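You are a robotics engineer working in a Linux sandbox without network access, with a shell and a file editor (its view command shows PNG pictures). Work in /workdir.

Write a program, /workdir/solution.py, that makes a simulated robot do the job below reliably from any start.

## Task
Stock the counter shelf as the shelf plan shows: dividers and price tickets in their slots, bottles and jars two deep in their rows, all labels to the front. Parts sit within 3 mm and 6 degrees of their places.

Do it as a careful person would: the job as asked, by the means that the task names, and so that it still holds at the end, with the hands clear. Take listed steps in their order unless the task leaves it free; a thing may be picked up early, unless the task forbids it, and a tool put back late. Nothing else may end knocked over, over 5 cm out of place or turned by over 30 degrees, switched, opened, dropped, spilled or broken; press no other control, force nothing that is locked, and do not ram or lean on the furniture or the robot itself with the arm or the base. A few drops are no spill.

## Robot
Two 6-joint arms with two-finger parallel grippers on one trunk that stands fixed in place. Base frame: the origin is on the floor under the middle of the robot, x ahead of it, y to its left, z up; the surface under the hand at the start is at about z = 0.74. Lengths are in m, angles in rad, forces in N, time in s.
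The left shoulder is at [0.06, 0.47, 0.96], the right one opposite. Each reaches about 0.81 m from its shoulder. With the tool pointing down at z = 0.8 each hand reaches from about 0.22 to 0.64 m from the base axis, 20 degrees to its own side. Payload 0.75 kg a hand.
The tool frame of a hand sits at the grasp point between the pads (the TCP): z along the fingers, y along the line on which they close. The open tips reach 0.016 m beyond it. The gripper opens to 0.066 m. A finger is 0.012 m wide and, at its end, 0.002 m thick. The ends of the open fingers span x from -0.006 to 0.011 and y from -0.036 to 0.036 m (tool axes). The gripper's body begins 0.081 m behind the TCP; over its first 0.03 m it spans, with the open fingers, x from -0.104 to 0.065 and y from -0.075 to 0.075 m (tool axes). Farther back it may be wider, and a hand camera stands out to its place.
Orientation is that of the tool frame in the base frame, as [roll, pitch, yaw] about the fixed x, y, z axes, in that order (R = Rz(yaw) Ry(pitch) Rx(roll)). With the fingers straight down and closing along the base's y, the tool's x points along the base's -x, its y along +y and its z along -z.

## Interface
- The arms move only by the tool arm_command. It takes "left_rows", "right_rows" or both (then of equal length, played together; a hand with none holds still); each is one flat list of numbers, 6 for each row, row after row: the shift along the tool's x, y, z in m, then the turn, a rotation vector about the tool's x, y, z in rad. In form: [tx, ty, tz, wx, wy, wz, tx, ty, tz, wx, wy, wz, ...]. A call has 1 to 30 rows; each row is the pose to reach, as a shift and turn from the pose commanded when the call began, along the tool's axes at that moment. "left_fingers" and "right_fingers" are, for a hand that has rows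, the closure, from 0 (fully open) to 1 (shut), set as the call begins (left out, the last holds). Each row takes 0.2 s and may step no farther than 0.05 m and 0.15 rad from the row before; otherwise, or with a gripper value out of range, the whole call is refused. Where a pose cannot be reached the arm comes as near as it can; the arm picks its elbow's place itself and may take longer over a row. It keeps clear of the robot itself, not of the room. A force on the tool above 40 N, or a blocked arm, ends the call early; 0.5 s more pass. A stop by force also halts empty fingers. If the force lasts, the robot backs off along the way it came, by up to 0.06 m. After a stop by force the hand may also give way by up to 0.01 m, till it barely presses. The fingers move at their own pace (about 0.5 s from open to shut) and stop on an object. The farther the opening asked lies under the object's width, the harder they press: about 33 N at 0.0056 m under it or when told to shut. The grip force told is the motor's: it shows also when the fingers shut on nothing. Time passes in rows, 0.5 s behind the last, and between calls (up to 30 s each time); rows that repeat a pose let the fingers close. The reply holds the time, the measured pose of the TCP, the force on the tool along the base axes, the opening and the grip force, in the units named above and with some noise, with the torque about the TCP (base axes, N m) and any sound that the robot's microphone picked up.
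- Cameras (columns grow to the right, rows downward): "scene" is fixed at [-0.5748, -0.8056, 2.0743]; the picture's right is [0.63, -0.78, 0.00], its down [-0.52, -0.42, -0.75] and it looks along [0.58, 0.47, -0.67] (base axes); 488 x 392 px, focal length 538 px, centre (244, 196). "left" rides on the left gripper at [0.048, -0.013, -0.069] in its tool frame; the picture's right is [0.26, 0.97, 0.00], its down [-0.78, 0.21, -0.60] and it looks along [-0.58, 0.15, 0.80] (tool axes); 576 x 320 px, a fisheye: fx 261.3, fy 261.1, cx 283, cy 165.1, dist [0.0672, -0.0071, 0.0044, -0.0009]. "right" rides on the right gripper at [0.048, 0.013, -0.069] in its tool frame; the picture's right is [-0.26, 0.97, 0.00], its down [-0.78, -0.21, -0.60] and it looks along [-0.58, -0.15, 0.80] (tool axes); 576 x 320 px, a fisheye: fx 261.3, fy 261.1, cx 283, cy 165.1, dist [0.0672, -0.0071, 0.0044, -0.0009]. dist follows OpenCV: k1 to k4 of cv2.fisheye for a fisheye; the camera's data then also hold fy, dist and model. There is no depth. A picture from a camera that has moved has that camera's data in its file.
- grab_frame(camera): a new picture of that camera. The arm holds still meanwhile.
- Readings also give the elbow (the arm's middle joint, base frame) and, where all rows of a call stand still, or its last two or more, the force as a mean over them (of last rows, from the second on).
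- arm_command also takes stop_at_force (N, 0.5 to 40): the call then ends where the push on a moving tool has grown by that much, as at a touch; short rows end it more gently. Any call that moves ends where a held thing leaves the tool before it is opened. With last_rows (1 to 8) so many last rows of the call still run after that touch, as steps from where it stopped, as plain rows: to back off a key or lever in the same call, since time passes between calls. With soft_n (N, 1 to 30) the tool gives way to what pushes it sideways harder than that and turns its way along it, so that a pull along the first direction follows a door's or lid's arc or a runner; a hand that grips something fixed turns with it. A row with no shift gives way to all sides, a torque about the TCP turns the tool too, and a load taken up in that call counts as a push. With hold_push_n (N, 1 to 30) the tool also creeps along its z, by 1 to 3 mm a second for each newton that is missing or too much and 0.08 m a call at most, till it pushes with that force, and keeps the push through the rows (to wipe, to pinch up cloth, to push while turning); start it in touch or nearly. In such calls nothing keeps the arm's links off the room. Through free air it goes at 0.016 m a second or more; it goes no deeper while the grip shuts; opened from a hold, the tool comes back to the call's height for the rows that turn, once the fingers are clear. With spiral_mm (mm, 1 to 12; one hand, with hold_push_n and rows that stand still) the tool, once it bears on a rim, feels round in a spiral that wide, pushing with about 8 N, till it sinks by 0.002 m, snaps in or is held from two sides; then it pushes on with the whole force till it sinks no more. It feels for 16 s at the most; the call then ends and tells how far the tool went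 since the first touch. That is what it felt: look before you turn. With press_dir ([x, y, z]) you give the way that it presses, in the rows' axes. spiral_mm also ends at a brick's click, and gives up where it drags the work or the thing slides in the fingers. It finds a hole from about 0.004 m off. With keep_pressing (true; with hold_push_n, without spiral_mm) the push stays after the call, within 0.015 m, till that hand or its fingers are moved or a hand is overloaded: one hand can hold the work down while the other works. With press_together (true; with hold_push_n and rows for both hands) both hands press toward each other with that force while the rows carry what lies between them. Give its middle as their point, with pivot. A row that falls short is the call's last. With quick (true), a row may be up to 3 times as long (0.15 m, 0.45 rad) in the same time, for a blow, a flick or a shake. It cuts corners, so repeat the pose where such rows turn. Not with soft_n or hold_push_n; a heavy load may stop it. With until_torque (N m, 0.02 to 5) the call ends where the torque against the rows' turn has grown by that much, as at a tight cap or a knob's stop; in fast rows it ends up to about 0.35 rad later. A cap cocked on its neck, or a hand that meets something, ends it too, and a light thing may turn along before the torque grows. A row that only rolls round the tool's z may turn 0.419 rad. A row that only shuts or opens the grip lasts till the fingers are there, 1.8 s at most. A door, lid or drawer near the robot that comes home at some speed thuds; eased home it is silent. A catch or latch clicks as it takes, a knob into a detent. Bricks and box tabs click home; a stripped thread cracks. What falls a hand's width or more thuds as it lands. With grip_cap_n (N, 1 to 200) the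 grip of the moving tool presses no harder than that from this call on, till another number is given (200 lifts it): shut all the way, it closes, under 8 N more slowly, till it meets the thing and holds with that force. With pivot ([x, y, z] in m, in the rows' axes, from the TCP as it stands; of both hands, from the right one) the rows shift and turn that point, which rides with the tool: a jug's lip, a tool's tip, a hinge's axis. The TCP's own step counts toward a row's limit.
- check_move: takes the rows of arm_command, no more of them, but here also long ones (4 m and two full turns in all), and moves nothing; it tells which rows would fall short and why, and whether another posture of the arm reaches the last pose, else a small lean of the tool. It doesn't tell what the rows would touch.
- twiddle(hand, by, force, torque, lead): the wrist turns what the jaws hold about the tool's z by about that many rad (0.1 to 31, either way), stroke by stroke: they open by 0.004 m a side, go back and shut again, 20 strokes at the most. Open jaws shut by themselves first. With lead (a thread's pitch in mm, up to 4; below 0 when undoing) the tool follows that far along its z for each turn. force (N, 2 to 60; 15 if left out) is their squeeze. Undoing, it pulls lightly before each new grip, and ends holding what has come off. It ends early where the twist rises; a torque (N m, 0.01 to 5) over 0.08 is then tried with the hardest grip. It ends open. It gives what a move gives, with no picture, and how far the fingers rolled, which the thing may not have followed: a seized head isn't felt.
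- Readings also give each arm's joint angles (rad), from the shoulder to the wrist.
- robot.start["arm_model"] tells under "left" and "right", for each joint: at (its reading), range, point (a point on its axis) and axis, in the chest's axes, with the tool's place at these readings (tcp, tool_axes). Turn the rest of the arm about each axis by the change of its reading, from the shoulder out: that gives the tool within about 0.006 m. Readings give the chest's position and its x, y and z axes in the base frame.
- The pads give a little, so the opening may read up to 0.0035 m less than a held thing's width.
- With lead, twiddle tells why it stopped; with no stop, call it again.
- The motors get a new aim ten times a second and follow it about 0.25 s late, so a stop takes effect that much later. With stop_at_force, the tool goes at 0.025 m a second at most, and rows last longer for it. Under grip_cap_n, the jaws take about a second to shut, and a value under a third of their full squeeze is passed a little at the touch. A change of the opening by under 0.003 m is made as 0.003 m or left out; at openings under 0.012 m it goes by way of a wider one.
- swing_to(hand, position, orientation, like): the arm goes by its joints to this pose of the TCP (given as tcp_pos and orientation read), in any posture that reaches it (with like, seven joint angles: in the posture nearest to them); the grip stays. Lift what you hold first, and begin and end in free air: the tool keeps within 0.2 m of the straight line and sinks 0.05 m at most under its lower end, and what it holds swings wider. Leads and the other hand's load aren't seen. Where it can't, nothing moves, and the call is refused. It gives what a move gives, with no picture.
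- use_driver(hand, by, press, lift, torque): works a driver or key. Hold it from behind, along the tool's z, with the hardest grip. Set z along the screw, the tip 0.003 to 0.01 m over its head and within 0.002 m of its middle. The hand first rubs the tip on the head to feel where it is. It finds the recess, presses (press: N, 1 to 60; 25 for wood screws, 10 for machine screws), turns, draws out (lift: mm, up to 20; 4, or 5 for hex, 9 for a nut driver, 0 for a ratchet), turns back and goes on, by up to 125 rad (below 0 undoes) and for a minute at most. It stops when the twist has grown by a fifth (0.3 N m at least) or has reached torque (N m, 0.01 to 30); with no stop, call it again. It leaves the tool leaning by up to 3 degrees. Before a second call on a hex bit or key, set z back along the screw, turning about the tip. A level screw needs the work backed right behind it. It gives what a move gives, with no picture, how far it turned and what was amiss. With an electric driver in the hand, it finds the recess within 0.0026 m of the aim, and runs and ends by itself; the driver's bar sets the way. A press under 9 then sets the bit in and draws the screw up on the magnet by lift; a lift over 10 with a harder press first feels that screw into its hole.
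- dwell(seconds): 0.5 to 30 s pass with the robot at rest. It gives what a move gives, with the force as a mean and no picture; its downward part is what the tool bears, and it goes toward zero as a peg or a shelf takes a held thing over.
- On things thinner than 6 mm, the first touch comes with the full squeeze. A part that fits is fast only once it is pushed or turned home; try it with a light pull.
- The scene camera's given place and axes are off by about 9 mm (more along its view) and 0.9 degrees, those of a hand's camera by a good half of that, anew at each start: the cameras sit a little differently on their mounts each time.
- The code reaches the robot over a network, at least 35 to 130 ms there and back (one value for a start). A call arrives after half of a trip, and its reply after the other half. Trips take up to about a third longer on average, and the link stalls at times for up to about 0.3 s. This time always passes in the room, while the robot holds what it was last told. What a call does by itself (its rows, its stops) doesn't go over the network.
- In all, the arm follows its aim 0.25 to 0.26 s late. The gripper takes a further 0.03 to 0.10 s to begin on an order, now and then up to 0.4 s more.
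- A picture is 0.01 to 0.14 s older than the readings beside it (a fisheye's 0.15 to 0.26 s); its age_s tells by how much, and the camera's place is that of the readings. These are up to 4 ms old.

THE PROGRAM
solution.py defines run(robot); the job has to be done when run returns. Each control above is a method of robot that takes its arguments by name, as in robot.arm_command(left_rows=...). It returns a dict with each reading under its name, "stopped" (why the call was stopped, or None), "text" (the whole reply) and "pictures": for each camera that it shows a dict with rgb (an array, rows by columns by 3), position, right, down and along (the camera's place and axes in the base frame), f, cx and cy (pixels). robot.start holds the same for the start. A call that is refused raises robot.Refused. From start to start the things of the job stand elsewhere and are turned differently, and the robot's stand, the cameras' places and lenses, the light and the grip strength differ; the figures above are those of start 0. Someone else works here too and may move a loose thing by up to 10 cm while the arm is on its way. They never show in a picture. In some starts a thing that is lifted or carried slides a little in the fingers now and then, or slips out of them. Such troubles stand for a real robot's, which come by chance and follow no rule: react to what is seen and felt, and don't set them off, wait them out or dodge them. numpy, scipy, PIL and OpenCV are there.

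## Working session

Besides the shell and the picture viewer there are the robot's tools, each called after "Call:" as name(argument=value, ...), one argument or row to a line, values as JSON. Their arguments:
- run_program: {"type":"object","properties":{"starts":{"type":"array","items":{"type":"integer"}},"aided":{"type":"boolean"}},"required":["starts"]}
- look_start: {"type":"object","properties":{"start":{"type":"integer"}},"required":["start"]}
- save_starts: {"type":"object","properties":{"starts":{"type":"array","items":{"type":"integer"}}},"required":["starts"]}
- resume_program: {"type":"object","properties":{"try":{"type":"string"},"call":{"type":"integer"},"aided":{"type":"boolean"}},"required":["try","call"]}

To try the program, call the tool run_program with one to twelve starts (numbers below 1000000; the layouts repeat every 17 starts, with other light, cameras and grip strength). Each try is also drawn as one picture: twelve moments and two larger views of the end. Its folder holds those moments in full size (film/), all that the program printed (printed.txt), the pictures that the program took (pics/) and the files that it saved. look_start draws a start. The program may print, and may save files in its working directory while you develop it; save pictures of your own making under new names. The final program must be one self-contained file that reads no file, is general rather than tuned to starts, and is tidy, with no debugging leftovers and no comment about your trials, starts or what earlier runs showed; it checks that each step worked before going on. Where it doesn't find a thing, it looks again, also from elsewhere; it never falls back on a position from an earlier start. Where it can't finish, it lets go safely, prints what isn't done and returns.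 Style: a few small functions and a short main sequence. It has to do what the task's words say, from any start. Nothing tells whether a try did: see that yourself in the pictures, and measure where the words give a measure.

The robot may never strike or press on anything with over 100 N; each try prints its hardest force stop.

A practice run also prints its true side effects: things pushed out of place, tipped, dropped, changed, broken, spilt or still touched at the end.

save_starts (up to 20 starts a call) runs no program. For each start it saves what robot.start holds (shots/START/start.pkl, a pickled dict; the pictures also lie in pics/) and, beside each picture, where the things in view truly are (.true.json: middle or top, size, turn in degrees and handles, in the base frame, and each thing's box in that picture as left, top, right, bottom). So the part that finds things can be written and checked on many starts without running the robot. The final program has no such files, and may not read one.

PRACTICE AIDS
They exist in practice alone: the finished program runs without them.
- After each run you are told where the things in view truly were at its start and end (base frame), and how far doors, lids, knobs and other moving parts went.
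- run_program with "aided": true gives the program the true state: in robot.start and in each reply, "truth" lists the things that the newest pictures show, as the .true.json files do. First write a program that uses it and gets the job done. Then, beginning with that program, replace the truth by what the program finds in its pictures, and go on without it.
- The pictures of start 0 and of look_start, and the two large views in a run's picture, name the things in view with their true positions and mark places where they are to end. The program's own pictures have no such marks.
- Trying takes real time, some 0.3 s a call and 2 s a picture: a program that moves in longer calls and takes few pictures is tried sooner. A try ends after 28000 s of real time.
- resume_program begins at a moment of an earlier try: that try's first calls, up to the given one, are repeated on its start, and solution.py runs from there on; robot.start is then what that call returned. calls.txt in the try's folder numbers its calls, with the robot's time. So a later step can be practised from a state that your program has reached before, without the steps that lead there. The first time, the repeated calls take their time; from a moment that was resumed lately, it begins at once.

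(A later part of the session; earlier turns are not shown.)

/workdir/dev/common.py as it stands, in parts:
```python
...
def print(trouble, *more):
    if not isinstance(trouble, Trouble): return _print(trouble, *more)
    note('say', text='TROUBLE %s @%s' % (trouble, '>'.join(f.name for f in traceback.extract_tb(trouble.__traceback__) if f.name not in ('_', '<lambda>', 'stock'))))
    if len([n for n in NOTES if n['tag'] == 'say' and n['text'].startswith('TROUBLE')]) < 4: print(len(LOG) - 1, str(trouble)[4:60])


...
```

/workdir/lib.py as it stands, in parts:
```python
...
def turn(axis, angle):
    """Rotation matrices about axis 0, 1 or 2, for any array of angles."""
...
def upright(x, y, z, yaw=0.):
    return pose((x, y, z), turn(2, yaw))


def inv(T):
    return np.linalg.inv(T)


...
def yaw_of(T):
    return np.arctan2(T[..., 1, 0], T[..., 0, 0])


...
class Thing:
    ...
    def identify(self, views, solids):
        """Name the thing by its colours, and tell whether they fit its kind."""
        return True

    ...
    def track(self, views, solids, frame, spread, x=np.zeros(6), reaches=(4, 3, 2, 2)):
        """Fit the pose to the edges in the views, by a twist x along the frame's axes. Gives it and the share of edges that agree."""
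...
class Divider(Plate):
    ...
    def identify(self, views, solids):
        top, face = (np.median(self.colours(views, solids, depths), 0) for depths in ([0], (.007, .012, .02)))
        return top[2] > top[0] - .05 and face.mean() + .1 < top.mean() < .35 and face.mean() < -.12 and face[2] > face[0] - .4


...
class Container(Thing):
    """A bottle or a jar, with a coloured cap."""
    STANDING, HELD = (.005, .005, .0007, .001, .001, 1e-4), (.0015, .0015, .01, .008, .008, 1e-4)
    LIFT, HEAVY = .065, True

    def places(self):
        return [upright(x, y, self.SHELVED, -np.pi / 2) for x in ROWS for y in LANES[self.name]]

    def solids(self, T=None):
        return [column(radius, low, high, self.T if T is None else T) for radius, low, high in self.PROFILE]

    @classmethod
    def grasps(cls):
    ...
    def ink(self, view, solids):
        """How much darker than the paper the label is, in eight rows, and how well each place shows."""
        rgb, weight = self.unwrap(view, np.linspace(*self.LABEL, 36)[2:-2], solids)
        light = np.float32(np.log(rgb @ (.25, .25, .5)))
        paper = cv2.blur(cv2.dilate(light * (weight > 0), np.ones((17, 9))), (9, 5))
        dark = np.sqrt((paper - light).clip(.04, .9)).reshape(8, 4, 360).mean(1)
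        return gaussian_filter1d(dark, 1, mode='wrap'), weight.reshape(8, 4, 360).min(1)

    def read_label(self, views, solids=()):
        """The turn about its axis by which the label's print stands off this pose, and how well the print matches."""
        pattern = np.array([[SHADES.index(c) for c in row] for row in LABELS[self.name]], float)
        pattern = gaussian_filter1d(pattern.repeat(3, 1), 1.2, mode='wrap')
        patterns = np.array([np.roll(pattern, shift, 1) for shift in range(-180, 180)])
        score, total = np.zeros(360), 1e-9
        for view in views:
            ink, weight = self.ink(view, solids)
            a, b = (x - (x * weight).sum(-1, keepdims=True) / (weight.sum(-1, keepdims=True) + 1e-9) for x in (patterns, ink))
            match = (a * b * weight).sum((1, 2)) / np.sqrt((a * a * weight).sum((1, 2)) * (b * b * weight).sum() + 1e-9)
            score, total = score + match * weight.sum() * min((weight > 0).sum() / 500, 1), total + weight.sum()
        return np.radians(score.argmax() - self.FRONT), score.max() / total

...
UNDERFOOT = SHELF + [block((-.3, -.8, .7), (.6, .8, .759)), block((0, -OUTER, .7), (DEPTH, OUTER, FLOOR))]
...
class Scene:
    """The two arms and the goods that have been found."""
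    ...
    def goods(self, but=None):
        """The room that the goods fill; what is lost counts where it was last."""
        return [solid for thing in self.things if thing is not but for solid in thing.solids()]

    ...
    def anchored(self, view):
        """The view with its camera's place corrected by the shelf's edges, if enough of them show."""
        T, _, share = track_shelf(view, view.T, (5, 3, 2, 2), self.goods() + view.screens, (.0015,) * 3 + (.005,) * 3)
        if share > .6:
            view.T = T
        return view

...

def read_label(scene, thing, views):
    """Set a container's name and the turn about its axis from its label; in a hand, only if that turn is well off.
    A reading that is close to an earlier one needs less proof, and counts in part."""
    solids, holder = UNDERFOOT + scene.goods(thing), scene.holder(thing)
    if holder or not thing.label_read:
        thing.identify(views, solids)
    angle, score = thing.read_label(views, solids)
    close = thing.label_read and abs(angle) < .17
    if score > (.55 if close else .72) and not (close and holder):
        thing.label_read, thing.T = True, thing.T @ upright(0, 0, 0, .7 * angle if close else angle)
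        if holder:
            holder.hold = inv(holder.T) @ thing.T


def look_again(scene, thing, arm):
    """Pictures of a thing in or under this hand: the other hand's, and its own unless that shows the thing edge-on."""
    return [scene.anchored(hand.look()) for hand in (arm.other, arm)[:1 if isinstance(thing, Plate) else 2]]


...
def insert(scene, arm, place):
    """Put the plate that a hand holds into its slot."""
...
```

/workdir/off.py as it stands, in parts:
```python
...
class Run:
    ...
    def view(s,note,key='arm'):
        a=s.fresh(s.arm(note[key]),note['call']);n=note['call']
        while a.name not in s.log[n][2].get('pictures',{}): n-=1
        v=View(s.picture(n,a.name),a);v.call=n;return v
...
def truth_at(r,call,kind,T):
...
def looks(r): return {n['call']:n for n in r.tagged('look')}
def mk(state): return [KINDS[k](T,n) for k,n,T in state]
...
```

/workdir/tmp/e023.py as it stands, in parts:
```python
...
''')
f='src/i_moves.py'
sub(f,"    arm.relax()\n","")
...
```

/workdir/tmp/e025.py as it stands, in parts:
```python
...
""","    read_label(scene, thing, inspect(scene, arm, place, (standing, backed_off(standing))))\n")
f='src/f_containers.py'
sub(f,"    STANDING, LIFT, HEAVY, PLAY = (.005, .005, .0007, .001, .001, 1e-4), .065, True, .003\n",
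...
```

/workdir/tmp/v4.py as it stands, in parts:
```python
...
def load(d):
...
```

```bash
cd /workdir && cat > tmp/f5.py <<'E'
import pickle,glob,numpy as np
R=sum((pickle.load(open(f,'rb')) for f in sorted(glob.glob('tmp/f4?.pkl'))),[])
def ev(res,front,lim=180):
    score=sum(m*w*min(c/500,1) for m,w,c,sh,dy in res);tot=sum(w for m,w,c,sh,dy in res)+1e-9
    a=np.arange(360)-front;score=np.where(abs(a)<=lim,score,-9)
    return a[score.argmax()],score.max()/tot
D={}
for n in R:
    k=(n['why'],'B' if n['name']=='coriander' else 'J','back' if n['T'][0,3]>.09 else 'front')
    D.setdefault(k,[]).append((n['prior'],*ev(n['plain'],n['front']),*ev(n['fit'],n['front'])))
for k in sorted(D):
    v=np.array(D[k]);s=''
    for j in 1,3:
        g=(v[:,j+1]>.55)&(abs(v[:,j])<12);e=(v[:,0]+v[:,j])[g];e=e[np.isfinite(e)]
        s+=' | good %d mean %.1f sd %.1f max %.1f'%(g.sum(),e.mean(),e.std(),abs(e).max()) if len(e) else ' | good %d'%g.sum()
    p=v[:,0][np.isfinite(v[:,0])]
    print(k,len(v),'prior rms %.1f max %.1f'%(np.sqrt((p**2).mean()),abs(p).max()),s)
E
python3 tmp/f5.py
```

```text
('inspect', 'B', 'back') 39 prior rms 1.4 max 4.0  | good 39 mean 0.1 sd 1.7 max 4.2 | good 39 mean 0.0 sd 1.1 max 2.8
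('inspect', 'B', 'front') 39 prior rms 1.2 max 2.9  | good 38 mean -0.4 sd 1.5 max 5.0 | good 38 mean -1.0 sd 1.0 max 3.0
('inspect', 'J', 'back') 41 prior rms 1.2 max 3.9  | good 41 mean -0.8 sd 2.2 max 7.6 | good 41 mean -0.3 sd 0.8 max 2.4
('inspect', 'J', 'front') 37 prior rms 0.6 max 1.0  | good 37 mean -0.8 sd 1.1 max 2.3 | good 37 mean -0.3 sd 0.9 max 2.2
('review', 'B', 'back') 30 prior rms 1.0 max 2.7  | good 29 mean 0.5 sd 1.2 max 3.3 | good 29 mean -0.0 sd 1.0 max 2.7
('review', 'B', 'front') 30 prior rms 0.8 max 2.3  | good 30 mean 0.1 sd 0.9 max 1.9 | good 30 mean -0.1 sd 0.8 max 1.9
('review', 'J', 'back') 45 prior rms 1.1 max 4.3  | good 20 mean -0.5 sd 0.9 max 2.3 | good 20 mean -0.7 sd 0.6 max 1.5
('review', 'J', 'front') 45 prior rms 0.7 max 1.3  | good 31 mean -0.3 sd 0.7 max 1.8 | good 31 mean -1.2 sd 0.5 max 2.4
('set_down', 'B', 'back') 39 prior rms 1.4 max 4.1  | good 38 mean -0.6 sd 1.4 max 6.0 | good 38 mean 0.1 sd 0.9 max 3.2
('set_down', 'B', 'front') 39 prior rms 1.2 max 3.0  | good 37 mean -0.5 sd 1.1 max 2.4 | good 37 mean -0.3 sd 0.9 max 2.6
('set_down', 'J', 'back') 41 prior rms 1.2 max 4.4  | good 25 mean 0.1 sd 1.4 max 3.1 | good 29 mean -0.7 sd 0.8 max 2.1
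('set_down', 'J', 'front') 37 prior rms 0.6 max 1.0  | good 34 mean 0.3 sd 0.9 max 1.8 | good 34 mean -0.5 sd 0.6 max 1.2
```

```bash
cd /workdir && export OMP_NUM_THREADS=1 OPENBLAS_NUM_THREADS=1 && cat > tmp/e.py <<'E'
import sys; sys.path.insert(0,'tmp'); from ed import *
sub('src/f_containers.py',"""            ink, weight = self.ink(view, solids)
""","""            ink, weight = type(self)(self.track([view], solids, self.T, self.AS_SEEN)[0]).ink(view, solids)
""")
sub('src/f_containers.py',"""    LIFT, HEAVY = .065, True
""","""    AS_SEEN, LIFT, HEAVY = (.002, .002, .002, .005, .005, 1e-4), .065, True
""")
sub('src/f_containers.py','''stands off this pose, and how well the print matches."""''','''stands off this pose, and how well the print matches.
        The outline is fitted to each view first, since a shift sideways would pass for a turn."""''')
sub('src/f_containers.py',"180.4","180.1")
cut('src/i_moves.py','def read_label(scene','def look_again','''def read_label(scene, thing, views):
    """Set a container's name and the turn about its axis from its label. A reading that is close to an earlier one
    needs less proof, and counts the less the closer it is."""
    solids, holder = UNDERFOOT + scene.goods(thing), scene.holder(thing)
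    if holder or not thing.label_read:
        thing.identify(views, solids)
    angle, score = thing.read_label(views, solids)
    if score > (.55 if thing.label_read and abs(angle) < .17 else .72):
        doubt = .03 * thing.label_read + 1e-9
        thing.label_read, thing.T = True, thing.T @ upright(0, 0, 0, angle ** 3 / (angle ** 2 + doubt ** 2))
        if holder:
            holder.hold = inv(holder.T) @ thing.T


''')
E
python3 tmp/e.py && python3 build.py >/dev/null && python3 - <<'E'
import sys;sys.path.insert(0,'/workdir')
from off import *
import lib
r=Run('030_start184');L=looks(r);last=None
for n in r.notes:
    if n['tag']=='refine': last=n
    if n['tag']=='label' and n['call'] in(551,561,618,629):
        th=mk(last['things']);t=th.pop(last['index']);t.T=n['T'];t.name=n['name'];t.label_read=True;sc=Scene(r);sc.things=th+[t]
        V=[sc.anchored(r.view(L[c])) for c in n['views']]
        read_label(sc,t,V);print(n['call'],np.degrees(yaw_of(n['T'])),np.degrees(yaw_of(t.T)),truth_at(r,n['call'],'Jar',t.T)[2]['yaw'])
E
python3 build.py dev/rec.py dev/common.py dev/full.py && python3 -c "import solution"
```

```text
551 -89.93125365183438 -85.56827826108302 -86.0
561 -90.26702101188039 -85.90391849716443 -86.0
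618 -89.73427161875657 -87.58821958358887 -86.0
629 -89.4560451769639 -88.41118678606544 -86.0
```

Call:
run_program(
  starts=[197,198,184,201,202,203,204,205,206,207,208,209],
  aided=true,
)

```text
start 197: the program ran to its end; ended at 1914 s after 787 calls; force stops 0; side effects: none; picture: runs/032_start197/film.png
truly, at the start (base frame, m): shelf divider middle [0.477, 0.423, 0.778], turned -16.0 degrees; shelf divider middle [0.466, 0.387, 0.778], turned -16.0 degrees; shelf divider middle [0.455, 0.35, 0.778], turned -16.0 degrees; shelf divider middle [0.445, 0.314, 0.778], turned -16.0 degrees; herb price ticket middle [0.444, 0.184, 0.772], turned -87.0 degrees; cheese price ticket middle [0.449, 0.102, 0.772], turned -87.0 degrees; coriander price ticket middle [0.454, 0.019, 0.772], turned -87.0 degrees; tandoori price ticket middle [0.459, -0.064, 0.772], turned -87.0 degrees; coriander sauce bottle middle [0.748, 0.378, 0.842], turned -58.0 degrees; coriander sauce bottle middle [0.744, 0.302, 0.842], turned -103.0 degrees; coriander sauce bottle middle [0.824, 0.374, 0.842], turned -143.0 degrees; coriander sauce bottle middle [0.82, 0.298, 0.842], turned -73.0 degrees; herb dip jar middle [0.486, -0.253, 0.788], turned -127.0 degrees; tandoori dip jar middle [0.476, -0.337, 0.788], turned -82.0 degrees; cheese dip jar middle [0.57, -0.264, 0.788], turned -57.0 degrees; herb dip jar middle [0.56, -0.347, 0.788], turned -92.0 degrees
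truly, at the end (base frame, m): shelf divider middle [0.62, -0.095, 0.788], turned 180.0 degrees; shelf divider middle [0.62, -0.015, 0.788], turned -180.0 degrees; shelf divider middle [0.62, 0.065, 0.788], turned 0.0 degrees; shelf divider middle [0.62, 0.145, 0.788], turned 0.0 degrees; herb price ticket middle [0.54, -0.055, 0.794], turned -90.0 degrees; cheese price ticket middle [0.54, -0.135, 0.794], turned -90.0 degrees; coriander price ticket middle [0.54, 0.145, 0.794], turned -90.0 degrees; tandoori price ticket middle [0.54, 0.025, 0.794], turned -90.0 degrees; coriander sauce bottle middle [0.656, 0.185, 0.868], turned -91.0 degrees; coriander sauce bottle middle [0.655, 0.105, 0.868], turned -89.0 degrees; coriander sauce bottle middle [0.585, 0.186, 0.868], turned -89.0 degrees; coriander sauce bottle middle [0.585, 0.105, 0.868], turned -91.0 degrees; herb dip jar middle [0.655, -0.054, 0.814], turned -91.0 degrees; tandoori dip jar middle [0.654, 0.024, 0.814], turned -91.0 degrees; cheese dip jar middle [0.655, -0.134, 0.814], turned -90.0 degrees; herb dip jar middle [0.585, -0.056, 0.814], turned -90.0 degrees
223 right arm has stopped: out of reach
D+ D+ D+ D- D+ T+ T+ T+ T+ B+ B- B- B+ B- B+ B- B- B+ J+ J+ J+ J+ J+ J+

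start 198: the program ran to its end; ended at 2230 s after 903 calls; force stops 0; side effects: none; picture: runs/032_start198/film.png
truly, at the start (base frame, m): shelf divider middle [0.54, 0.442, 0.778], turned -1.0 degrees; shelf divider middle [0.54, 0.404, 0.778], turned -1.0 degrees; shelf divider middle [0.54, 0.366, 0.778], turned -1.0 degrees; shelf divider middle [0.539, 0.328, 0.778], turned -1.0 degrees; herb price ticket middle [0.467, 0.182, 0.772], turned -92.0 degrees; cheese price ticket middle [0.463, 0.099, 0.772], turned -92.0 degrees; coriander price ticket middle [0.459, 0.016, 0.772], turned -92.0 degrees; tandoori price ticket middle [0.456, -0.067, 0.772], turned -92.0 degrees; coriander sauce bottle middle [0.711, 0.402, 0.842], turned -76.0 degrees; coriander sauce bottle middle [0.684, 0.331, 0.842], turned -121.0 degrees; coriander sauce bottle middle [0.782, 0.375, 0.842], turned -161.0 degrees; coriander sauce bottle middle [0.755, 0.304, 0.842], turned -91.0 degrees; herb dip jar middle [0.497, -0.273, 0.788], turned -136.0 degrees; tandoori dip jar middle [0.473, -0.353, 0.788], turned -91.0 degrees; cheese dip jar middle [0.578, -0.296, 0.788], turned -66.0 degrees; herb dip jar middle [0.555, -0.377, 0.788], turned -101.0 degrees
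truly, at the end (base frame, m): shelf divider middle [0.62, 0.065, 0.788], turned 0.0 degrees; shelf divider middle [0.62, -0.015, 0.788], turned -180.0 degrees; shelf divider middle [0.62, -0.095, 0.788], turned 180.0 degrees; shelf divider middle [0.62, 0.145, 0.788], turned 0.0 degrees; herb price ticket middle [0.54, -0.055, 0.794], turned -90.0 degrees; cheese price ticket middle [0.54, -0.135, 0.794], turned -90.0 degrees; coriander price ticket middle [0.54, 0.145, 0.794], turned -90.0 degrees; tandoori price ticket middle [0.54, 0.025, 0.794], turned -90.0 degrees; coriander sauce bottle middle [0.656, 0.185, 0.868], turned -91.0 degrees; coriander sauce bottle middle [0.657, 0.105, 0.868], turned -90.0 degrees; coriander sauce bottle middle [0.585, 0.185, 0.868], turned -88.0 degrees; coriander sauce bottle middle [0.586, 0.105, 0.868], turned -90.0 degrees; herb dip jar middle [0.655, -0.055, 0.814], turned -90.0 degrees; tandoori dip jar middle [0.655, 0.024, 0.814], turned -90.0 degrees; cheese dip jar middle [0.654, -0.135, 0.814], turned -89.0 degrees; herb dip jar middle [0.585, -0.054, 0.814], turned -90.0 degrees
155 divider does not go into its slot
213 divider is not seen where it should be
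234 divider is not seen where it should be
D+ D- D+ D- D- D+ D+ T+ T+ T+ T+ B+ B+ B- B+ B- B- B+ J+ J- J+ J- J+ J+ J+ J+

start 184: the program ran to its end; ended at 1941 s after 820 calls; force stops 0; side effects: none; picture: runs/032_start184/film.png
truly, at the start (base frame, m): shelf divider middle [0.429, 0.357, 0.778], turned -23.0 degrees; shelf divider middle [0.414, 0.322, 0.778], turned -23.0 degrees; shelf divider middle [0.399, 0.287, 0.778], turned -23.0 degrees; shelf divider middle [0.384, 0.252, 0.778], turned -23.0 degrees; herb price ticket middle [0.356, 0.114, 0.772], turned -83.0 degrees; cheese price ticket middle [0.366, 0.031, 0.772], turned -83.0 degrees; coriander price ticket middle [0.376, -0.051, 0.772], turned -83.0 degrees; tandoori price ticket middle [0.386, -0.134, 0.772], turned -83.0 degrees; coriander sauce bottle middle [0.642, 0.346, 0.842], turned -68.0 degrees; coriander sauce bottle middle [0.625, 0.272, 0.842], turned -113.0 degrees; coriander sauce bottle middle [0.716, 0.329, 0.842], turned -153.0 degrees; coriander sauce bottle middle [0.699, 0.255, 0.842], turned -83.0 degrees; herb dip jar middle [0.356, -0.365, 0.788], turned -110.0 degrees; tandoori dip jar middle [0.371, -0.448, 0.788], turned -65.0 degrees; cheese dip jar middle [0.44, -0.35, 0.788], turned -40.0 degrees; herb dip jar middle [0.455, -0.432, 0.788], turned -75.0 degrees
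truly, at the end (base frame, m): shelf divider middle [0.52, -0.145, 0.788], turned 180.0 degrees; shelf divider middle [0.52, -0.065, 0.788], turned 180.0 degrees; shelf divider middle [0.52, 0.015, 0.788], turned 180.0 degrees; shelf divider middle [0.52, 0.095, 0.788], turned -180.0 degrees; herb price ticket middle [0.44, -0.105, 0.794], turned -90.0 degrees; cheese price ticket middle [0.44, -0.185, 0.794], turned -90.0 degrees; coriander price ticket middle [0.44, 0.095, 0.794], turned -90.0 degrees; tandoori price ticket middle [0.44, -0.025, 0.794], turned -90.0 degrees; coriander sauce bottle middle [0.555, 0.136, 0.868], turned -90.0 degrees; coriander sauce bottle middle [0.555, 0.056, 0.868], turned -90.0 degrees; coriander sauce bottle middle [0.484, 0.135, 0.868], turned -88.0 degrees; coriander sauce bottle middle [0.485, 0.055, 0.868], turned -90.0 degrees; herb dip jar middle [0.556, -0.105, 0.814], turned -90.0 degrees; tandoori dip jar middle [0.555, -0.024, 0.814], turned -90.0 degrees; cheese dip jar middle [0.555, -0.185, 0.814], turned -90.0 degrees; herb dip jar middle [0.486, -0.105, 0.814], turned -89.0 degrees
D- D+ D+ D+ D+ T+ T- T+ T+ T+ B+ B+ B- B- B+ B- B+ J+ J+ J+ J+ J+ J- J+ B+

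start 201: the program ran to its end; ended at 1786 s after 770 calls; force stops 0; side effects: none; picture: runs/032_start201/film.png
truly, at the start (base frame, m): shelf divider middle [0.429, 0.357, 0.778], turned -23.0 degrees; shelf divider middle [0.414, 0.322, 0.778], turned -23.0 degrees; shelf divider middle [0.399, 0.287, 0.778], turned -23.0 degrees; shelf divider middle [0.384, 0.252, 0.778], turned -23.0 degrees; herb price ticket middle [0.356, 0.114, 0.772], turned -83.0 degrees; cheese price ticket middle [0.366, 0.031, 0.772], turned -83.0 degrees; coriander price ticket middle [0.376, -0.051, 0.772], turned -83.0 degrees; tandoori price ticket middle [0.386, -0.134, 0.772], turned -83.0 degrees; coriander sauce bottle middle [0.642, 0.346, 0.842], turned -68.0 degrees; coriander sauce bottle middle [0.625, 0.272, 0.842], turned -113.0 degrees; coriander sauce bottle middle [0.716, 0.329, 0.842], turned -153.0 degrees; coriander sauce bottle middle [0.699, 0.255, 0.842], turned -83.0 degrees; herb dip jar middle [0.356, -0.365, 0.788], turned -110.0 degrees; tandoori dip jar middle [0.371, -0.448, 0.788], turned -65.0 degrees; cheese dip jar middle [0.44, -0.35, 0.788], turned -40.0 degrees; herb dip jar middle [0.455, -0.432, 0.788], turned -75.0 degrees
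truly, at the end (base frame, m): shelf divider middle [0.52, -0.145, 0.788], turned 180.0 degrees; shelf divider middle [0.52, -0.065, 0.788], turned 180.0 degrees; shelf divider middle [0.52, 0.015, 0.788], turned 180.0 degrees; shelf divider middle [0.52, 0.095, 0.788], turned -180.0 degrees; herb price ticket middle [0.44, -0.105, 0.794], turned -90.0 degrees; cheese price ticket middle [0.44, -0.185, 0.794], turned -90.0 degrees; coriander price ticket middle [0.44, 0.095, 0.794], turned -90.0 degrees; tandoori price ticket middle [0.44, -0.025, 0.794], turned -90.0 degrees; coriander sauce bottle middle [0.554, 0.136, 0.868], turned -90.0 degrees; coriander sauce bottle middle [0.555, 0.056, 0.868], turned -90.0 degrees; coriander sauce bottle middle [0.485, 0.136, 0.868], turned -89.0 degrees; coriander sauce bottle middle [0.486, 0.056, 0.868], turned -91.0 degrees; herb dip jar middle [0.556, -0.106, 0.814], turned -90.0 degrees; tandoori dip jar middle [0.556, -0.026, 0.814], turned -90.0 degrees; cheese dip jar middle [0.556, -0.185, 0.814], turned -91.0 degrees; herb dip jar middle [0.485, -0.105, 0.814], turned -90.0 degrees
572 right arm has stopped: stopped in row 18 (right hand): t
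D+ D+ D+ D+ T+ T+ T+ T+ B+ B- B+ B- B- B+ B- B+ J- J+ J+ J+ J+ J+ J+

start 202: the program ran to its end; ended at 1531 s after 643 calls; force stops 0; side effects: none; picture: runs/032_start202/film.png
truly, at the start (base frame, m): shelf divider middle [0.343, 0.463, 0.778], turned 2.0 degrees; shelf divider middle [0.344, 0.425, 0.778], turned 2.0 degrees; shelf divider middle [0.346, 0.387, 0.778], turned 2.0 degrees; shelf divider middle [0.347, 0.349, 0.778], turned 2.0 degrees; herb price ticket middle [0.319, 0.151, 0.772], turned -76.0 degrees; cheese price ticket middle [0.34, 0.071, 0.772], turned -76.0 degrees; coriander price ticket middle [0.361, -0.01, 0.772], turned -76.0 degrees; tandoori price ticket middle [0.381, -0.09, 0.772], turned -76.0 degrees; coriander sauce bottle middle [0.504, 0.432, 0.842], turned -53.0 degrees; coriander sauce bottle middle [0.506, 0.356, 0.842], turned -98.0 degrees; coriander sauce bottle middle [0.58, 0.434, 0.842], turned -138.0 degrees; coriander sauce bottle middle [0.582, 0.358, 0.842], turned -68.0 degrees; herb dip jar middle [0.415, -0.23, 0.788], turned -122.0 degrees; tandoori dip jar middle [0.412, -0.314, 0.788], turned -77.0 degrees; cheese dip jar middle [0.5, -0.233, 0.788], turned -52.0 degrees; herb dip jar middle [0.497, -0.317, 0.788], turned -87.0 degrees
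truly, at the end (base frame, m): shelf divider middle [0.52, 0.195, 0.788], turned 0.0 degrees; shelf divider middle [0.52, 0.115, 0.788], turned -180.0 degrees; shelf divider middle [0.52, 0.035, 0.788], turned 0.0 degrees; shelf divider middle [0.52, -0.045, 0.788], turned -180.0 degrees; herb price ticket middle [0.44, -0.005, 0.794], turned -90.0 degrees; cheese price ticket middle [0.44, -0.085, 0.794], turned -90.0 degrees; coriander price ticket middle [0.44, 0.195, 0.794], turned -90.0 degrees; tandoori price ticket middle [0.44, 0.075, 0.794], turned -90.0 degrees; coriander sauce bottle middle [0.555, 0.156, 0.868], turned -90.0 degrees; coriander sauce bottle middle [0.555, 0.236, 0.868], turned -89.0 degrees; coriander sauce bottle middle [0.485, 0.155, 0.868], turned -90.0 degrees; coriander sauce bottle middle [0.486, 0.237, 0.868], turned -91.0 degrees; herb dip jar middle [0.554, -0.005, 0.814], turned -91.0 degrees; tandoori dip jar middle [0.555, 0.075, 0.814], turned -90.0 degrees; cheese dip jar middle [0.556, -0.085, 0.814], turned -90.0 degrees; herb dip jar middle [0.485, -0.004, 0.814], turned -90.0 degrees
D+ D+ D+ D+ T+ T+ T+ T+ B+ B+ B+ B- B+ J+ J+ J+ J+ J+ J+

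start 203: the program ran to its end; ended at 1658 s after 728 calls; force stops 0; side effects: none; picture: runs/032_start203/film.png
truly, at the start (base frame, m): shelf divider middle [0.346, 0.282, 0.778], turned -3.0 degrees; shelf divider middle [0.344, 0.244, 0.778], turned -3.0 degrees; shelf divider middle [0.343, 0.207, 0.778], turned -3.0 degrees; shelf divider middle [0.341, 0.169, 0.778], turned -3.0 degrees; herb price ticket middle [0.327, 0.082, 0.772], turned -87.0 degrees; cheese price ticket middle [0.332, -0.001, 0.772], turned -87.0 degrees; coriander price ticket middle [0.337, -0.084, 0.772], turned -87.0 degrees; tandoori price ticket middle [0.342, -0.167, 0.772], turned -87.0 degrees; coriander sauce bottle middle [0.5, 0.302, 0.842], turned -50.0 degrees; coriander sauce bottle middle [0.507, 0.226, 0.842], turned -95.0 degrees; coriander sauce bottle middle [0.576, 0.309, 0.842], turned -135.0 degrees; coriander sauce bottle middle [0.582, 0.233, 0.842], turned -65.0 degrees; herb dip jar middle [0.324, -0.418, 0.788], turned -105.0 degrees; tandoori dip jar middle [0.346, -0.499, 0.788], turned -60.0 degrees; cheese dip jar middle [0.406, -0.396, 0.788], turned -35.0 degrees; herb dip jar middle [0.428, -0.477, 0.788], turned -70.0 degrees
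truly, at the end (base frame, m): shelf divider middle [0.52, -0.195, 0.788], turned -180.0 degrees; shelf divider middle [0.52, -0.115, 0.788], turned -180.0 degrees; shelf divider middle [0.52, -0.035, 0.788], turned 0.0 degrees; shelf divider middle [0.52, 0.045, 0.788], turned 0.0 degrees; herb price ticket middle [0.44, -0.155, 0.794], turned -90.0 degrees; cheese price ticket middle [0.44, -0.235, 0.794], turned -90.0 degrees; coriander price ticket middle [0.44, 0.045, 0.794], turned -90.0 degrees; tandoori price ticket middle [0.44, -0.075, 0.794], turned -90.0 degrees; coriander sauce bottle middle [0.555, 0.005, 0.868], turned -91.0 degrees; coriander sauce bottle middle [0.556, 0.085, 0.868], turned -90.0 degrees; coriander sauce bottle middle [0.484, 0.005, 0.868], turned -90.0 degrees; coriander sauce bottle middle [0.486, 0.085, 0.868], turned -91.0 degrees; herb dip jar middle [0.555, -0.154, 0.814], turned -89.0 degrees; tandoori dip jar middle [0.555, -0.074, 0.814], turned -90.0 degrees; cheese dip jar middle [0.555, -0.234, 0.814], turned -90.0 degrees; herb dip jar middle [0.486, -0.155, 0.814], turned -89.0 degrees
D+ D+ D+ D+ T- T+ T+ T+ T+ B+ B+ B- B+ B+ J+ J+ J+ J- J+ J- J+ J+

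start 204: the program ran to its end; ended at 1711 s after 721 calls; force stops 0; side effects: none; picture: runs/032_start204/film.png
truly, at the start (base frame, m): shelf divider middle [0.411, 0.341, 0.778], turned 13.0 degrees; shelf divider middle [0.42, 0.304, 0.778], turned 13.0 degrees; shelf divider middle [0.429, 0.267, 0.778], turned 13.0 degrees; shelf divider middle [0.437, 0.23, 0.778], turned 13.0 degrees; herb price ticket middle [0.378, 0.078, 0.772], turned -98.0 degrees; cheese price ticket middle [0.366, -0.004, 0.772], turned -98.0 degrees; coriander price ticket middle [0.354, -0.086, 0.772], turned -98.0 degrees; tandoori price ticket middle [0.343, -0.169, 0.772], turned -98.0 degrees; coriander sauce bottle middle [0.618, 0.32, 0.842], turned -69.0 degrees; coriander sauce bottle middle [0.6, 0.247, 0.842], turned -114.0 degrees; coriander sauce bottle middle [0.692, 0.302, 0.842], turned -154.0 degrees; coriander sauce bottle middle [0.673, 0.228, 0.842], turned -84.0 degrees; herb dip jar middle [0.382, -0.296, 0.788], turned -136.0 degrees; tandoori dip jar middle [0.36, -0.377, 0.788], turned -91.0 degrees; cheese dip jar middle [0.464, -0.319, 0.788], turned -66.0 degrees; herb dip jar middle [0.441, -0.4, 0.788], turned -101.0 degrees
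truly, at the end (base frame, m): shelf divider middle [0.52, 0.095, 0.788], turned 0.0 degrees; shelf divider middle [0.52, 0.015, 0.788], turned 0.0 degrees; shelf divider middle [0.521, -0.065, 0.788], turned -180.0 degrees; shelf divider middle [0.521, -0.145, 0.788], turned -180.0 degrees; herb price ticket middle [0.44, -0.104, 0.794], turned -90.0 degrees; cheese price ticket middle [0.44, -0.185, 0.794], turned -90.0 degrees; coriander price ticket middle [0.44, 0.095, 0.794], turned -90.0 degrees; tandoori price ticket middle [0.44, -0.024, 0.794], turned -90.0 degrees; coriander sauce bottle middle [0.554, 0.135, 0.868], turned -89.0 degrees; coriander sauce bottle middle [0.555, 0.055, 0.868], turned -90.0 degrees; coriander sauce bottle middle [0.485, 0.135, 0.868], turned -88.0 degrees; coriander sauce bottle middle [0.484, 0.055, 0.868], turned -90.0 degrees; herb dip jar middle [0.555, -0.105, 0.814], turned -90.0 degrees; tandoori dip jar middle [0.556, -0.025, 0.814], turned -92.0 degrees; cheese dip jar middle [0.556, -0.185, 0.814], turned -91.0 degrees; herb dip jar middle [0.486, -0.105, 0.814], turned -91.0 degrees
D+ D+ D+ D+ T+ T+ T+ T+ B+ B+ B- B+ B- B+ J+ J+ J+ J+ J+ J+ B+ B+

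start 205: the program ran to its end; ended at 1408 s after 614 calls; force stops 0; side effects: none; picture: runs/032_start205/film.png
truly, at the start (base frame, m): shelf divider middle [0.355, 0.382, 0.778], turned 5.0 degrees; shelf divider middle [0.358, 0.345, 0.778], turned 5.0 degrees; shelf divider middle [0.361, 0.307, 0.778], turned 5.0 degrees; shelf divider middle [0.364, 0.269, 0.778], turned 5.0 degrees; herb price ticket middle [0.297, 0.141, 0.772], turned -91.0 degrees; cheese price ticket middle [0.295, 0.058, 0.772], turned -91.0 degrees; coriander price ticket middle [0.293, -0.025, 0.772], turned -91.0 degrees; tandoori price ticket middle [0.291, -0.108, 0.772], turned -91.0 degrees; coriander sauce bottle middle [0.583, 0.395, 0.842], turned -51.0 degrees; coriander sauce bottle middle [0.589, 0.32, 0.842], turned -96.0 degrees; coriander sauce bottle middle [0.659, 0.401, 0.842], turned -136.0 degrees; coriander sauce bottle middle [0.664, 0.325, 0.842], turned -66.0 degrees; herb dip jar middle [0.361, -0.272, 0.788], turned -126.0 degrees; tandoori dip jar middle [0.352, -0.355, 0.788], turned -81.0 degrees; cheese dip jar middle [0.445, -0.28, 0.788], turned -56.0 degrees; herb dip jar middle [0.436, -0.364, 0.788], turned -91.0 degrees
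truly, at the end (base frame, m): shelf divider middle [0.52, 0.145, 0.788], turned -180.0 degrees; shelf divider middle [0.52, 0.065, 0.788], turned -180.0 degrees; shelf divider middle [0.52, -0.015, 0.788], turned 0.0 degrees; shelf divider middle [0.52, -0.095, 0.788], turned -180.0 degrees; herb price ticket middle [0.44, -0.055, 0.794], turned -90.0 degrees; cheese price ticket middle [0.44, -0.135, 0.794], turned -90.0 degrees; coriander price ticket middle [0.44, 0.145, 0.794], turned -90.0 degrees; tandoori price ticket middle [0.44, 0.025, 0.794], turned -90.0 degrees; coriander sauce bottle middle [0.555, 0.104, 0.868], turned -91.0 degrees; coriander sauce bottle middle [0.555, 0.185, 0.868], turned -89.0 degrees; coriander sauce bottle middle [0.484, 0.105, 0.868], turned -89.0 degrees; coriander sauce bottle middle [0.485, 0.185, 0.868], turned -89.0 degrees; herb dip jar middle [0.555, -0.056, 0.814], turned -91.0 degrees; tandoori dip jar middle [0.557, 0.025, 0.814], turned -90.0 degrees; cheese dip jar middle [0.555, -0.135, 0.814], turned -92.0 degrees; herb dip jar middle [0.485, -0.054, 0.814], turned -90.0 degrees
D+ D+ D+ D+ T+ T+ T+ T+ B+ B+ B+ B+ J+ J+ J+ J+ J+ J+

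start 206: the program ran to its end; ended at 1868 s after 777 calls; force stops 0; side effects: none; picture: runs/032_start206/film.png
truly, at the start (base frame, m): shelf divider middle [0.362, 0.271, 0.778], turned -6.0 degrees; shelf divider middle [0.358, 0.233, 0.778], turned -6.0 degrees; shelf divider middle [0.354, 0.195, 0.778], turned -6.0 degrees; shelf divider middle [0.35, 0.158, 0.778], turned -6.0 degrees; herb price ticket middle [0.359, -0.047, 0.772], turned -90.0 degrees; cheese price ticket middle [0.359, -0.13, 0.772], turned -90.0 degrees; coriander price ticket middle [0.358, -0.213, 0.772], turned -90.0 degrees; tandoori price ticket middle [0.358, -0.296, 0.772], turned -90.0 degrees; coriander sauce bottle middle [0.614, 0.132, 0.842], turned -22.0 degrees; coriander sauce bottle middle [0.656, 0.068, 0.842], turned -67.0 degrees; coriander sauce bottle middle [0.678, 0.174, 0.842], turned -107.0 degrees; coriander sauce bottle middle [0.72, 0.11, 0.842], turned -37.0 degrees; herb dip jar middle [0.405, -0.482, 0.788], turned -104.0 degrees; tandoori dip jar middle [0.427, -0.563, 0.788], turned -59.0 degrees; cheese dip jar middle [0.487, -0.46, 0.788], turned -34.0 degrees; herb dip jar middle [0.509, -0.54, 0.788], turned -69.0 degrees
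truly, at the end (base frame, m): shelf divider middle [0.521, -0.244, 0.788], turned -180.0 degrees; shelf divider middle [0.521, -0.165, 0.788], turned -180.0 degrees; shelf divider middle [0.52, -0.085, 0.788], turned -180.0 degrees; shelf divider middle [0.52, -0.005, 0.788], turned 0.0 degrees; herb price ticket middle [0.44, -0.204, 0.794], turned -90.0 degrees; cheese price ticket middle [0.44, -0.284, 0.794], turned -90.0 degrees; coriander price ticket middle [0.44, -0.005, 0.794], turned -90.0 degrees; tandoori price ticket middle [0.44, -0.124, 0.794], turned -90.0 degrees; coriander sauce bottle middle [0.555, -0.045, 0.868], turned -90.0 degrees; coriander sauce bottle middle [0.556, 0.036, 0.868], turned -89.0 degrees; coriander sauce bottle middle [0.485, -0.045, 0.868], turned -91.0 degrees; coriander sauce bottle middle [0.486, 0.035, 0.868], turned -91.0 degrees; herb dip jar middle [0.555, -0.205, 0.814], turned -90.0 degrees; tandoori dip jar middle [0.555, -0.124, 0.814], turned -90.0 degrees; cheese dip jar middle [0.555, -0.286, 0.814], turned -91.0 degrees; herb dip jar middle [0.485, -0.205, 0.814], turned -89.0 degrees
516 coriander bottle is not seen where it should be
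532 coriander bottle is not seen where it should be
D+ D+ D+ D+ T+ T+ T+ T+ B- B+ B- B+ B+ B- B- B- B+ J+ J+ J+ J+ J+ J+

start 207: the program ran to its end; ended at 1562 s after 654 calls; force stops 0; side effects: none; picture: runs/032_start207/film.png
truly, at the start (base frame, m): shelf divider middle [0.418, 0.457, 0.778], turned 0.0 degrees; shelf divider middle [0.417, 0.419, 0.778], turned 0.0 degrees; shelf divider middle [0.417, 0.381, 0.778], turned 0.0 degrees; shelf divider middle [0.417, 0.343, 0.778], turned 0.0 degrees; herb price ticket middle [0.309, 0.169, 0.772], turned -75.0 degrees; cheese price ticket middle [0.329, 0.088, 0.772], turned -75.0 degrees; coriander price ticket middle [0.35, 0.008, 0.772], turned -75.0 degrees; tandoori price ticket middle [0.371, -0.072, 0.772], turned -75.0 degrees; coriander sauce bottle middle [0.565, 0.456, 0.842], turned -63.0 degrees; coriander sauce bottle middle [0.555, 0.381, 0.842], turned -108.0 degrees; coriander sauce bottle middle [0.64, 0.446, 0.842], turned -148.0 degrees; coriander sauce bottle middle [0.63, 0.371, 0.842], turned -78.0 degrees; herb dip jar middle [0.407, -0.211, 0.788], turned -139.0 degrees; tandoori dip jar middle [0.379, -0.29, 0.788], turned -94.0 degrees; cheese dip jar middle [0.487, -0.239, 0.788], turned -69.0 degrees; herb dip jar middle [0.459, -0.318, 0.788], turned -104.0 degrees
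truly, at the end (base frame, m): shelf divider middle [0.52, 0.035, 0.788], turned 0.0 degrees; shelf divider middle [0.52, -0.045, 0.788], turned -180.0 degrees; shelf divider middle [0.52, 0.115, 0.788], turned 0.0 degrees; shelf divider middle [0.52, 0.195, 0.788], turned 0.0 degrees; herb price ticket middle [0.44, -0.005, 0.794], turned -90.0 degrees; cheese price ticket middle [0.44, -0.085, 0.794], turned -90.0 degrees; coriander price ticket middle [0.44, 0.195, 0.794], turned -90.0 degrees; tandoori price ticket middle [0.44, 0.075, 0.794], turned -90.0 degrees; coriander sauce bottle middle [0.555, 0.236, 0.868], turned -90.0 degrees; coriander sauce bottle middle [0.555, 0.156, 0.868], turned -90.0 degrees; coriander sauce bottle middle [0.486, 0.235, 0.868], turned -90.0 degrees; coriander sauce bottle middle [0.485, 0.154, 0.868], turned -91.0 degrees; herb dip jar middle [0.554, -0.005, 0.814], turned -90.0 degrees; tandoori dip jar middle [0.556, 0.076, 0.814], turned -90.0 degrees; cheese dip jar middle [0.556, -0.085, 0.814], turned -90.0 degrees; herb dip jar middle [0.485, -0.004, 0.814], turned -90.0 degrees
D+ D+ D+ D+ T+ T+ T+ T+ B+ B+ B+ B+ J+ J+ J+ J+ J+ J+ B+

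start 208: the program ran to its end; ended at 2050 s after 862 calls; force stops 0; side effects: none; picture: runs/032_start208/film.png
truly, at the start (base frame, m): shelf divider middle [0.391, 0.252, 0.778], turned 2.0 degrees; shelf divider middle [0.393, 0.214, 0.778], turned 2.0 degrees; shelf divider middle [0.394, 0.176, 0.778], turned 2.0 degrees; shelf divider middle [0.396, 0.138, 0.778], turned 2.0 degrees; herb price ticket middle [0.35, -0.027, 0.772], turned -89.0 degrees; cheese price ticket middle [0.351, -0.11, 0.772], turned -89.0 degrees; coriander price ticket middle [0.352, -0.193, 0.772], turned -89.0 degrees; tandoori price ticket middle [0.353, -0.276, 0.772], turned -89.0 degrees; coriander sauce bottle middle [0.565, 0.231, 0.842], turned -66.0 degrees; coriander sauce bottle middle [0.55, 0.157, 0.842], turned -111.0 degrees; coriander sauce bottle middle [0.639, 0.216, 0.842], turned -151.0 degrees; coriander sauce bottle middle [0.624, 0.142, 0.842], turned -81.0 degrees; herb dip jar middle [0.505, -0.405, 0.788], turned -143.0 degrees; tandoori dip jar middle [0.472, -0.482, 0.788], turned -98.0 degrees; cheese dip jar middle [0.583, -0.438, 0.788], turned -73.0 degrees; herb dip jar middle [0.55, -0.515, 0.788], turned -108.0 degrees
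truly, at the end (base frame, m): shelf divider middle [0.57, -0.005, 0.788], turned 0.0 degrees; shelf divider middle [0.57, -0.085, 0.788], turned -180.0 degrees; shelf divider middle [0.57, -0.165, 0.788], turned -180.0 degrees; shelf divider middle [0.571, -0.245, 0.788], turned -180.0 degrees; herb price ticket middle [0.49, -0.205, 0.794], turned -90.0 degrees; cheese price ticket middle [0.491, -0.284, 0.794], turned -90.0 degrees; coriander price ticket middle [0.49, -0.005, 0.794], turned -90.0 degrees; tandoori price ticket middle [0.49, -0.125, 0.794], turned -90.0 degrees; coriander sauce bottle middle [0.606, 0.036, 0.868], turned -90.0 degrees; coriander sauce bottle middle [0.606, -0.046, 0.868], turned -90.0 degrees; coriander sauce bottle middle [0.535, 0.035, 0.868], turned -90.0 degrees; coriander sauce bottle middle [0.534, -0.046, 0.868], turned -90.0 degrees; herb dip jar middle [0.605, -0.205, 0.814], turned -91.0 degrees; tandoori dip jar middle [0.605, -0.124, 0.814], turned -90.0 degrees; cheese dip jar middle [0.605, -0.285, 0.814], turned -90.0 degrees; herb dip jar middle [0.535, -0.203, 0.814], turned -90.0 degrees
121 right arm has stopped: out of reach
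189 divider does not go into its slot
443 left arm has stopped: stopped in row 8 (left hand): the 
D+ D- D- D+ D+ D+ T+ T+ T+ T+ B- B- B+ B- B- B+ B+ B- B+ J+ J+ J+ J+ J+ J+ B+

start 209: the program ran to its end; ended at 1541 s after 669 calls; force stops 0; side effects: none; picture: runs/032_start209/film.png
truly, at the start (base frame, m): shelf divider middle [0.359, 0.473, 0.778], turned 14.0 degrees; shelf divider middle [0.368, 0.436, 0.778], turned 14.0 degrees; shelf divider middle [0.377, 0.399, 0.778], turned 14.0 degrees; shelf divider middle [0.386, 0.362, 0.778], turned 14.0 degrees; herb price ticket middle [0.331, 0.188, 0.772], turned -96.0 degrees; cheese price ticket middle [0.323, 0.105, 0.772], turned -96.0 degrees; coriander price ticket middle [0.314, 0.023, 0.772], turned -96.0 degrees; tandoori price ticket middle [0.306, -0.06, 0.772], turned -96.0 degrees; coriander sauce bottle middle [0.576, 0.44, 0.842], turned -78.0 degrees; coriander sauce bottle middle [0.546, 0.37, 0.842], turned -123.0 degrees; coriander sauce bottle middle [0.646, 0.41, 0.842], turned -163.0 degrees; coriander sauce bottle middle [0.616, 0.34, 0.842], turned -93.0 degrees; herb dip jar middle [0.382, -0.301, 0.788], turned -99.0 degrees; tandoori dip jar middle [0.412, -0.379, 0.788], turned -54.0 degrees; cheese dip jar middle [0.462, -0.27, 0.788], turned -29.0 degrees; herb dip jar middle [0.492, -0.349, 0.788], turned -64.0 degrees
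truly, at the end (base frame, m): shelf divider middle [0.52, 0.195, 0.788], turned 180.0 degrees; shelf divider middle [0.52, 0.115, 0.788], turned 180.0 degrees; shelf divider middle [0.52, 0.035, 0.788], turned 180.0 degrees; shelf divider middle [0.52, -0.045, 0.788], turned 0.0 degrees; herb price ticket middle [0.44, -0.005, 0.794], turned -90.0 degrees; cheese price ticket middle [0.44, -0.085, 0.794], turned -90.0 degrees; coriander price ticket middle [0.44, 0.195, 0.794], turned -90.0 degrees; tandoori price ticket middle [0.44, 0.075, 0.794], turned -90.0 degrees; coriander sauce bottle middle [0.555, 0.234, 0.868], turned -91.0 degrees; coriander sauce bottle middle [0.555, 0.156, 0.868], turned -88.0 degrees; coriander sauce bottle middle [0.485, 0.234, 0.868], turned -89.0 degrees; coriander sauce bottle middle [0.485, 0.154, 0.868], turned -89.0 degrees; herb dip jar middle [0.556, -0.005, 0.814], turned -90.0 degrees; tandoori dip jar middle [0.555, 0.075, 0.814], turned -94.0 degrees; cheese dip jar middle [0.556, -0.085, 0.814], turned -90.0 degrees; herb dip jar middle [0.486, -0.006, 0.814], turned -91.0 degrees
D+ D+ D+ D+ T+ T+ T+ T+ B+ B+ B- B- B+ B+ J+ J+ J+ J- J+ J+ J+
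```

```bash
cd /workdir && export OMP_NUM_THREADS=1 OPENBLAS_NUM_THREADS=1; cat tl.py; python3 tl.py 032_start197 195 230 | cut -c1-170; python3 tl.py 032_start208 100 125 | cut -c1-170
```

```text
"tl.py run [first last]: timeline"
import sys
from off import *
r=Run(sys.argv[1]);a,b=([int(x) for x in sys.argv[2:4]]+[99999] if sys.argv[2:] else [0,99999])[:2]
for n in r.notes:
    c=n['call'];t=n['tag']
    if not a<=c<=b: continue
    if t=='move': print('==',c,n['kind'],n['name'],mm(n['T'][:3,3]))
    elif t=='moved': print(' =>',c,n['stocked'],tw(n['off']))
    elif t=='refine':
        tr=truth_at(r,c,n['kind'],n['after'])
        print('  ',c,n['why'][:8],'%.2f'%n['share'],'d',tw(between(n['before'],n['after'])),'| err %s %.1f'%(mm(tr[0]),tr[1]) if tr else '')
    elif t=='label': print('  ',c,'label',n['name'],'%.0f %.2f'%(np.degrees(n['angle']),n['score']))
    elif t=='settle': print('  ',c,'settle',n['arm']['name'][0],n['ok'],n['calls'],mm(n['miss']))
    elif t=='sort': print('  ',c,'sort',n['kind'],len(n['views']),[x and x[:3] for x,_ in n['found']])
    elif t=='say': print('  ',c,'*',n['text'])
    elif t=='crash': print(n['text'][-int(os.environ.get('TB',300)):])
   201 * slide r True 12
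   202 insert 0.89 d -0.0 -0.0 0.0/-0.0 -0.1 -0.0 | err 0.0 0.9 0.5 0.4
   205 insert 0.84 d -0.1 0.6 -0.1/0.0 -0.1 -0.3 | err 0.0 0.3 0.4 0.1
 => 205 True -0.1 -0.3 0.4/0.1 0.3 0.1
== 205 Divider None -53.4 399.2 810.3
   205 * pick l tilt 20 heading -16 cam over
   210 take 0.69 d 2.0 -0.5 -0.3/-0.3 -0.0 0.8 | err 1.5 0.2 0.1 -0.0
   213 settle l True 2 -0.6 -0.6 0.6
   219 inspect 0.85 d -1.9 0.0 4.3/0.0 -0.2 0.0 | err -0.9 0.7 2.1 -0.1
 => 223 False 292.0 140.3 129.9/-0.3 -0.1 89.9
   223 * TROUBLE the right arm has stopped: out of reach @move_plate>hand_over>take>line>follow>send
== 229 Divider None -202.1 -21.2 951.5
   102 insert 0.82 d -0.1 0.3 -0.7/0.0 0.7 0.2 | err -0.6 0.4 0.2 -0.2
 => 102 True -0.4 0.4 0.2/-0.0 0.1 -0.2
== 102 Divider None -87.2 339.6 810.5
   102 * pick l tilt 20 heading 3 cam over
   107 take 0.81 d 1.3 1.3 -0.2/0.0 -0.0 -0.1 | err 2.0 1.1 0.3 0.4
   110 settle l True 2 0.3 0.7 -0.3
   117 inspect 0.81 d 0.1 0.0 1.2/0.0 -0.6 0.0 | err -0.3 -0.1 0.1 -0.3
 => 121 False 238.3 -6.9 127.0/-0.2 -0.2 89.7
   121 * TROUBLE the right arm has stopped: out of reach @move_plate>hand_over>take>line>follow>send
```

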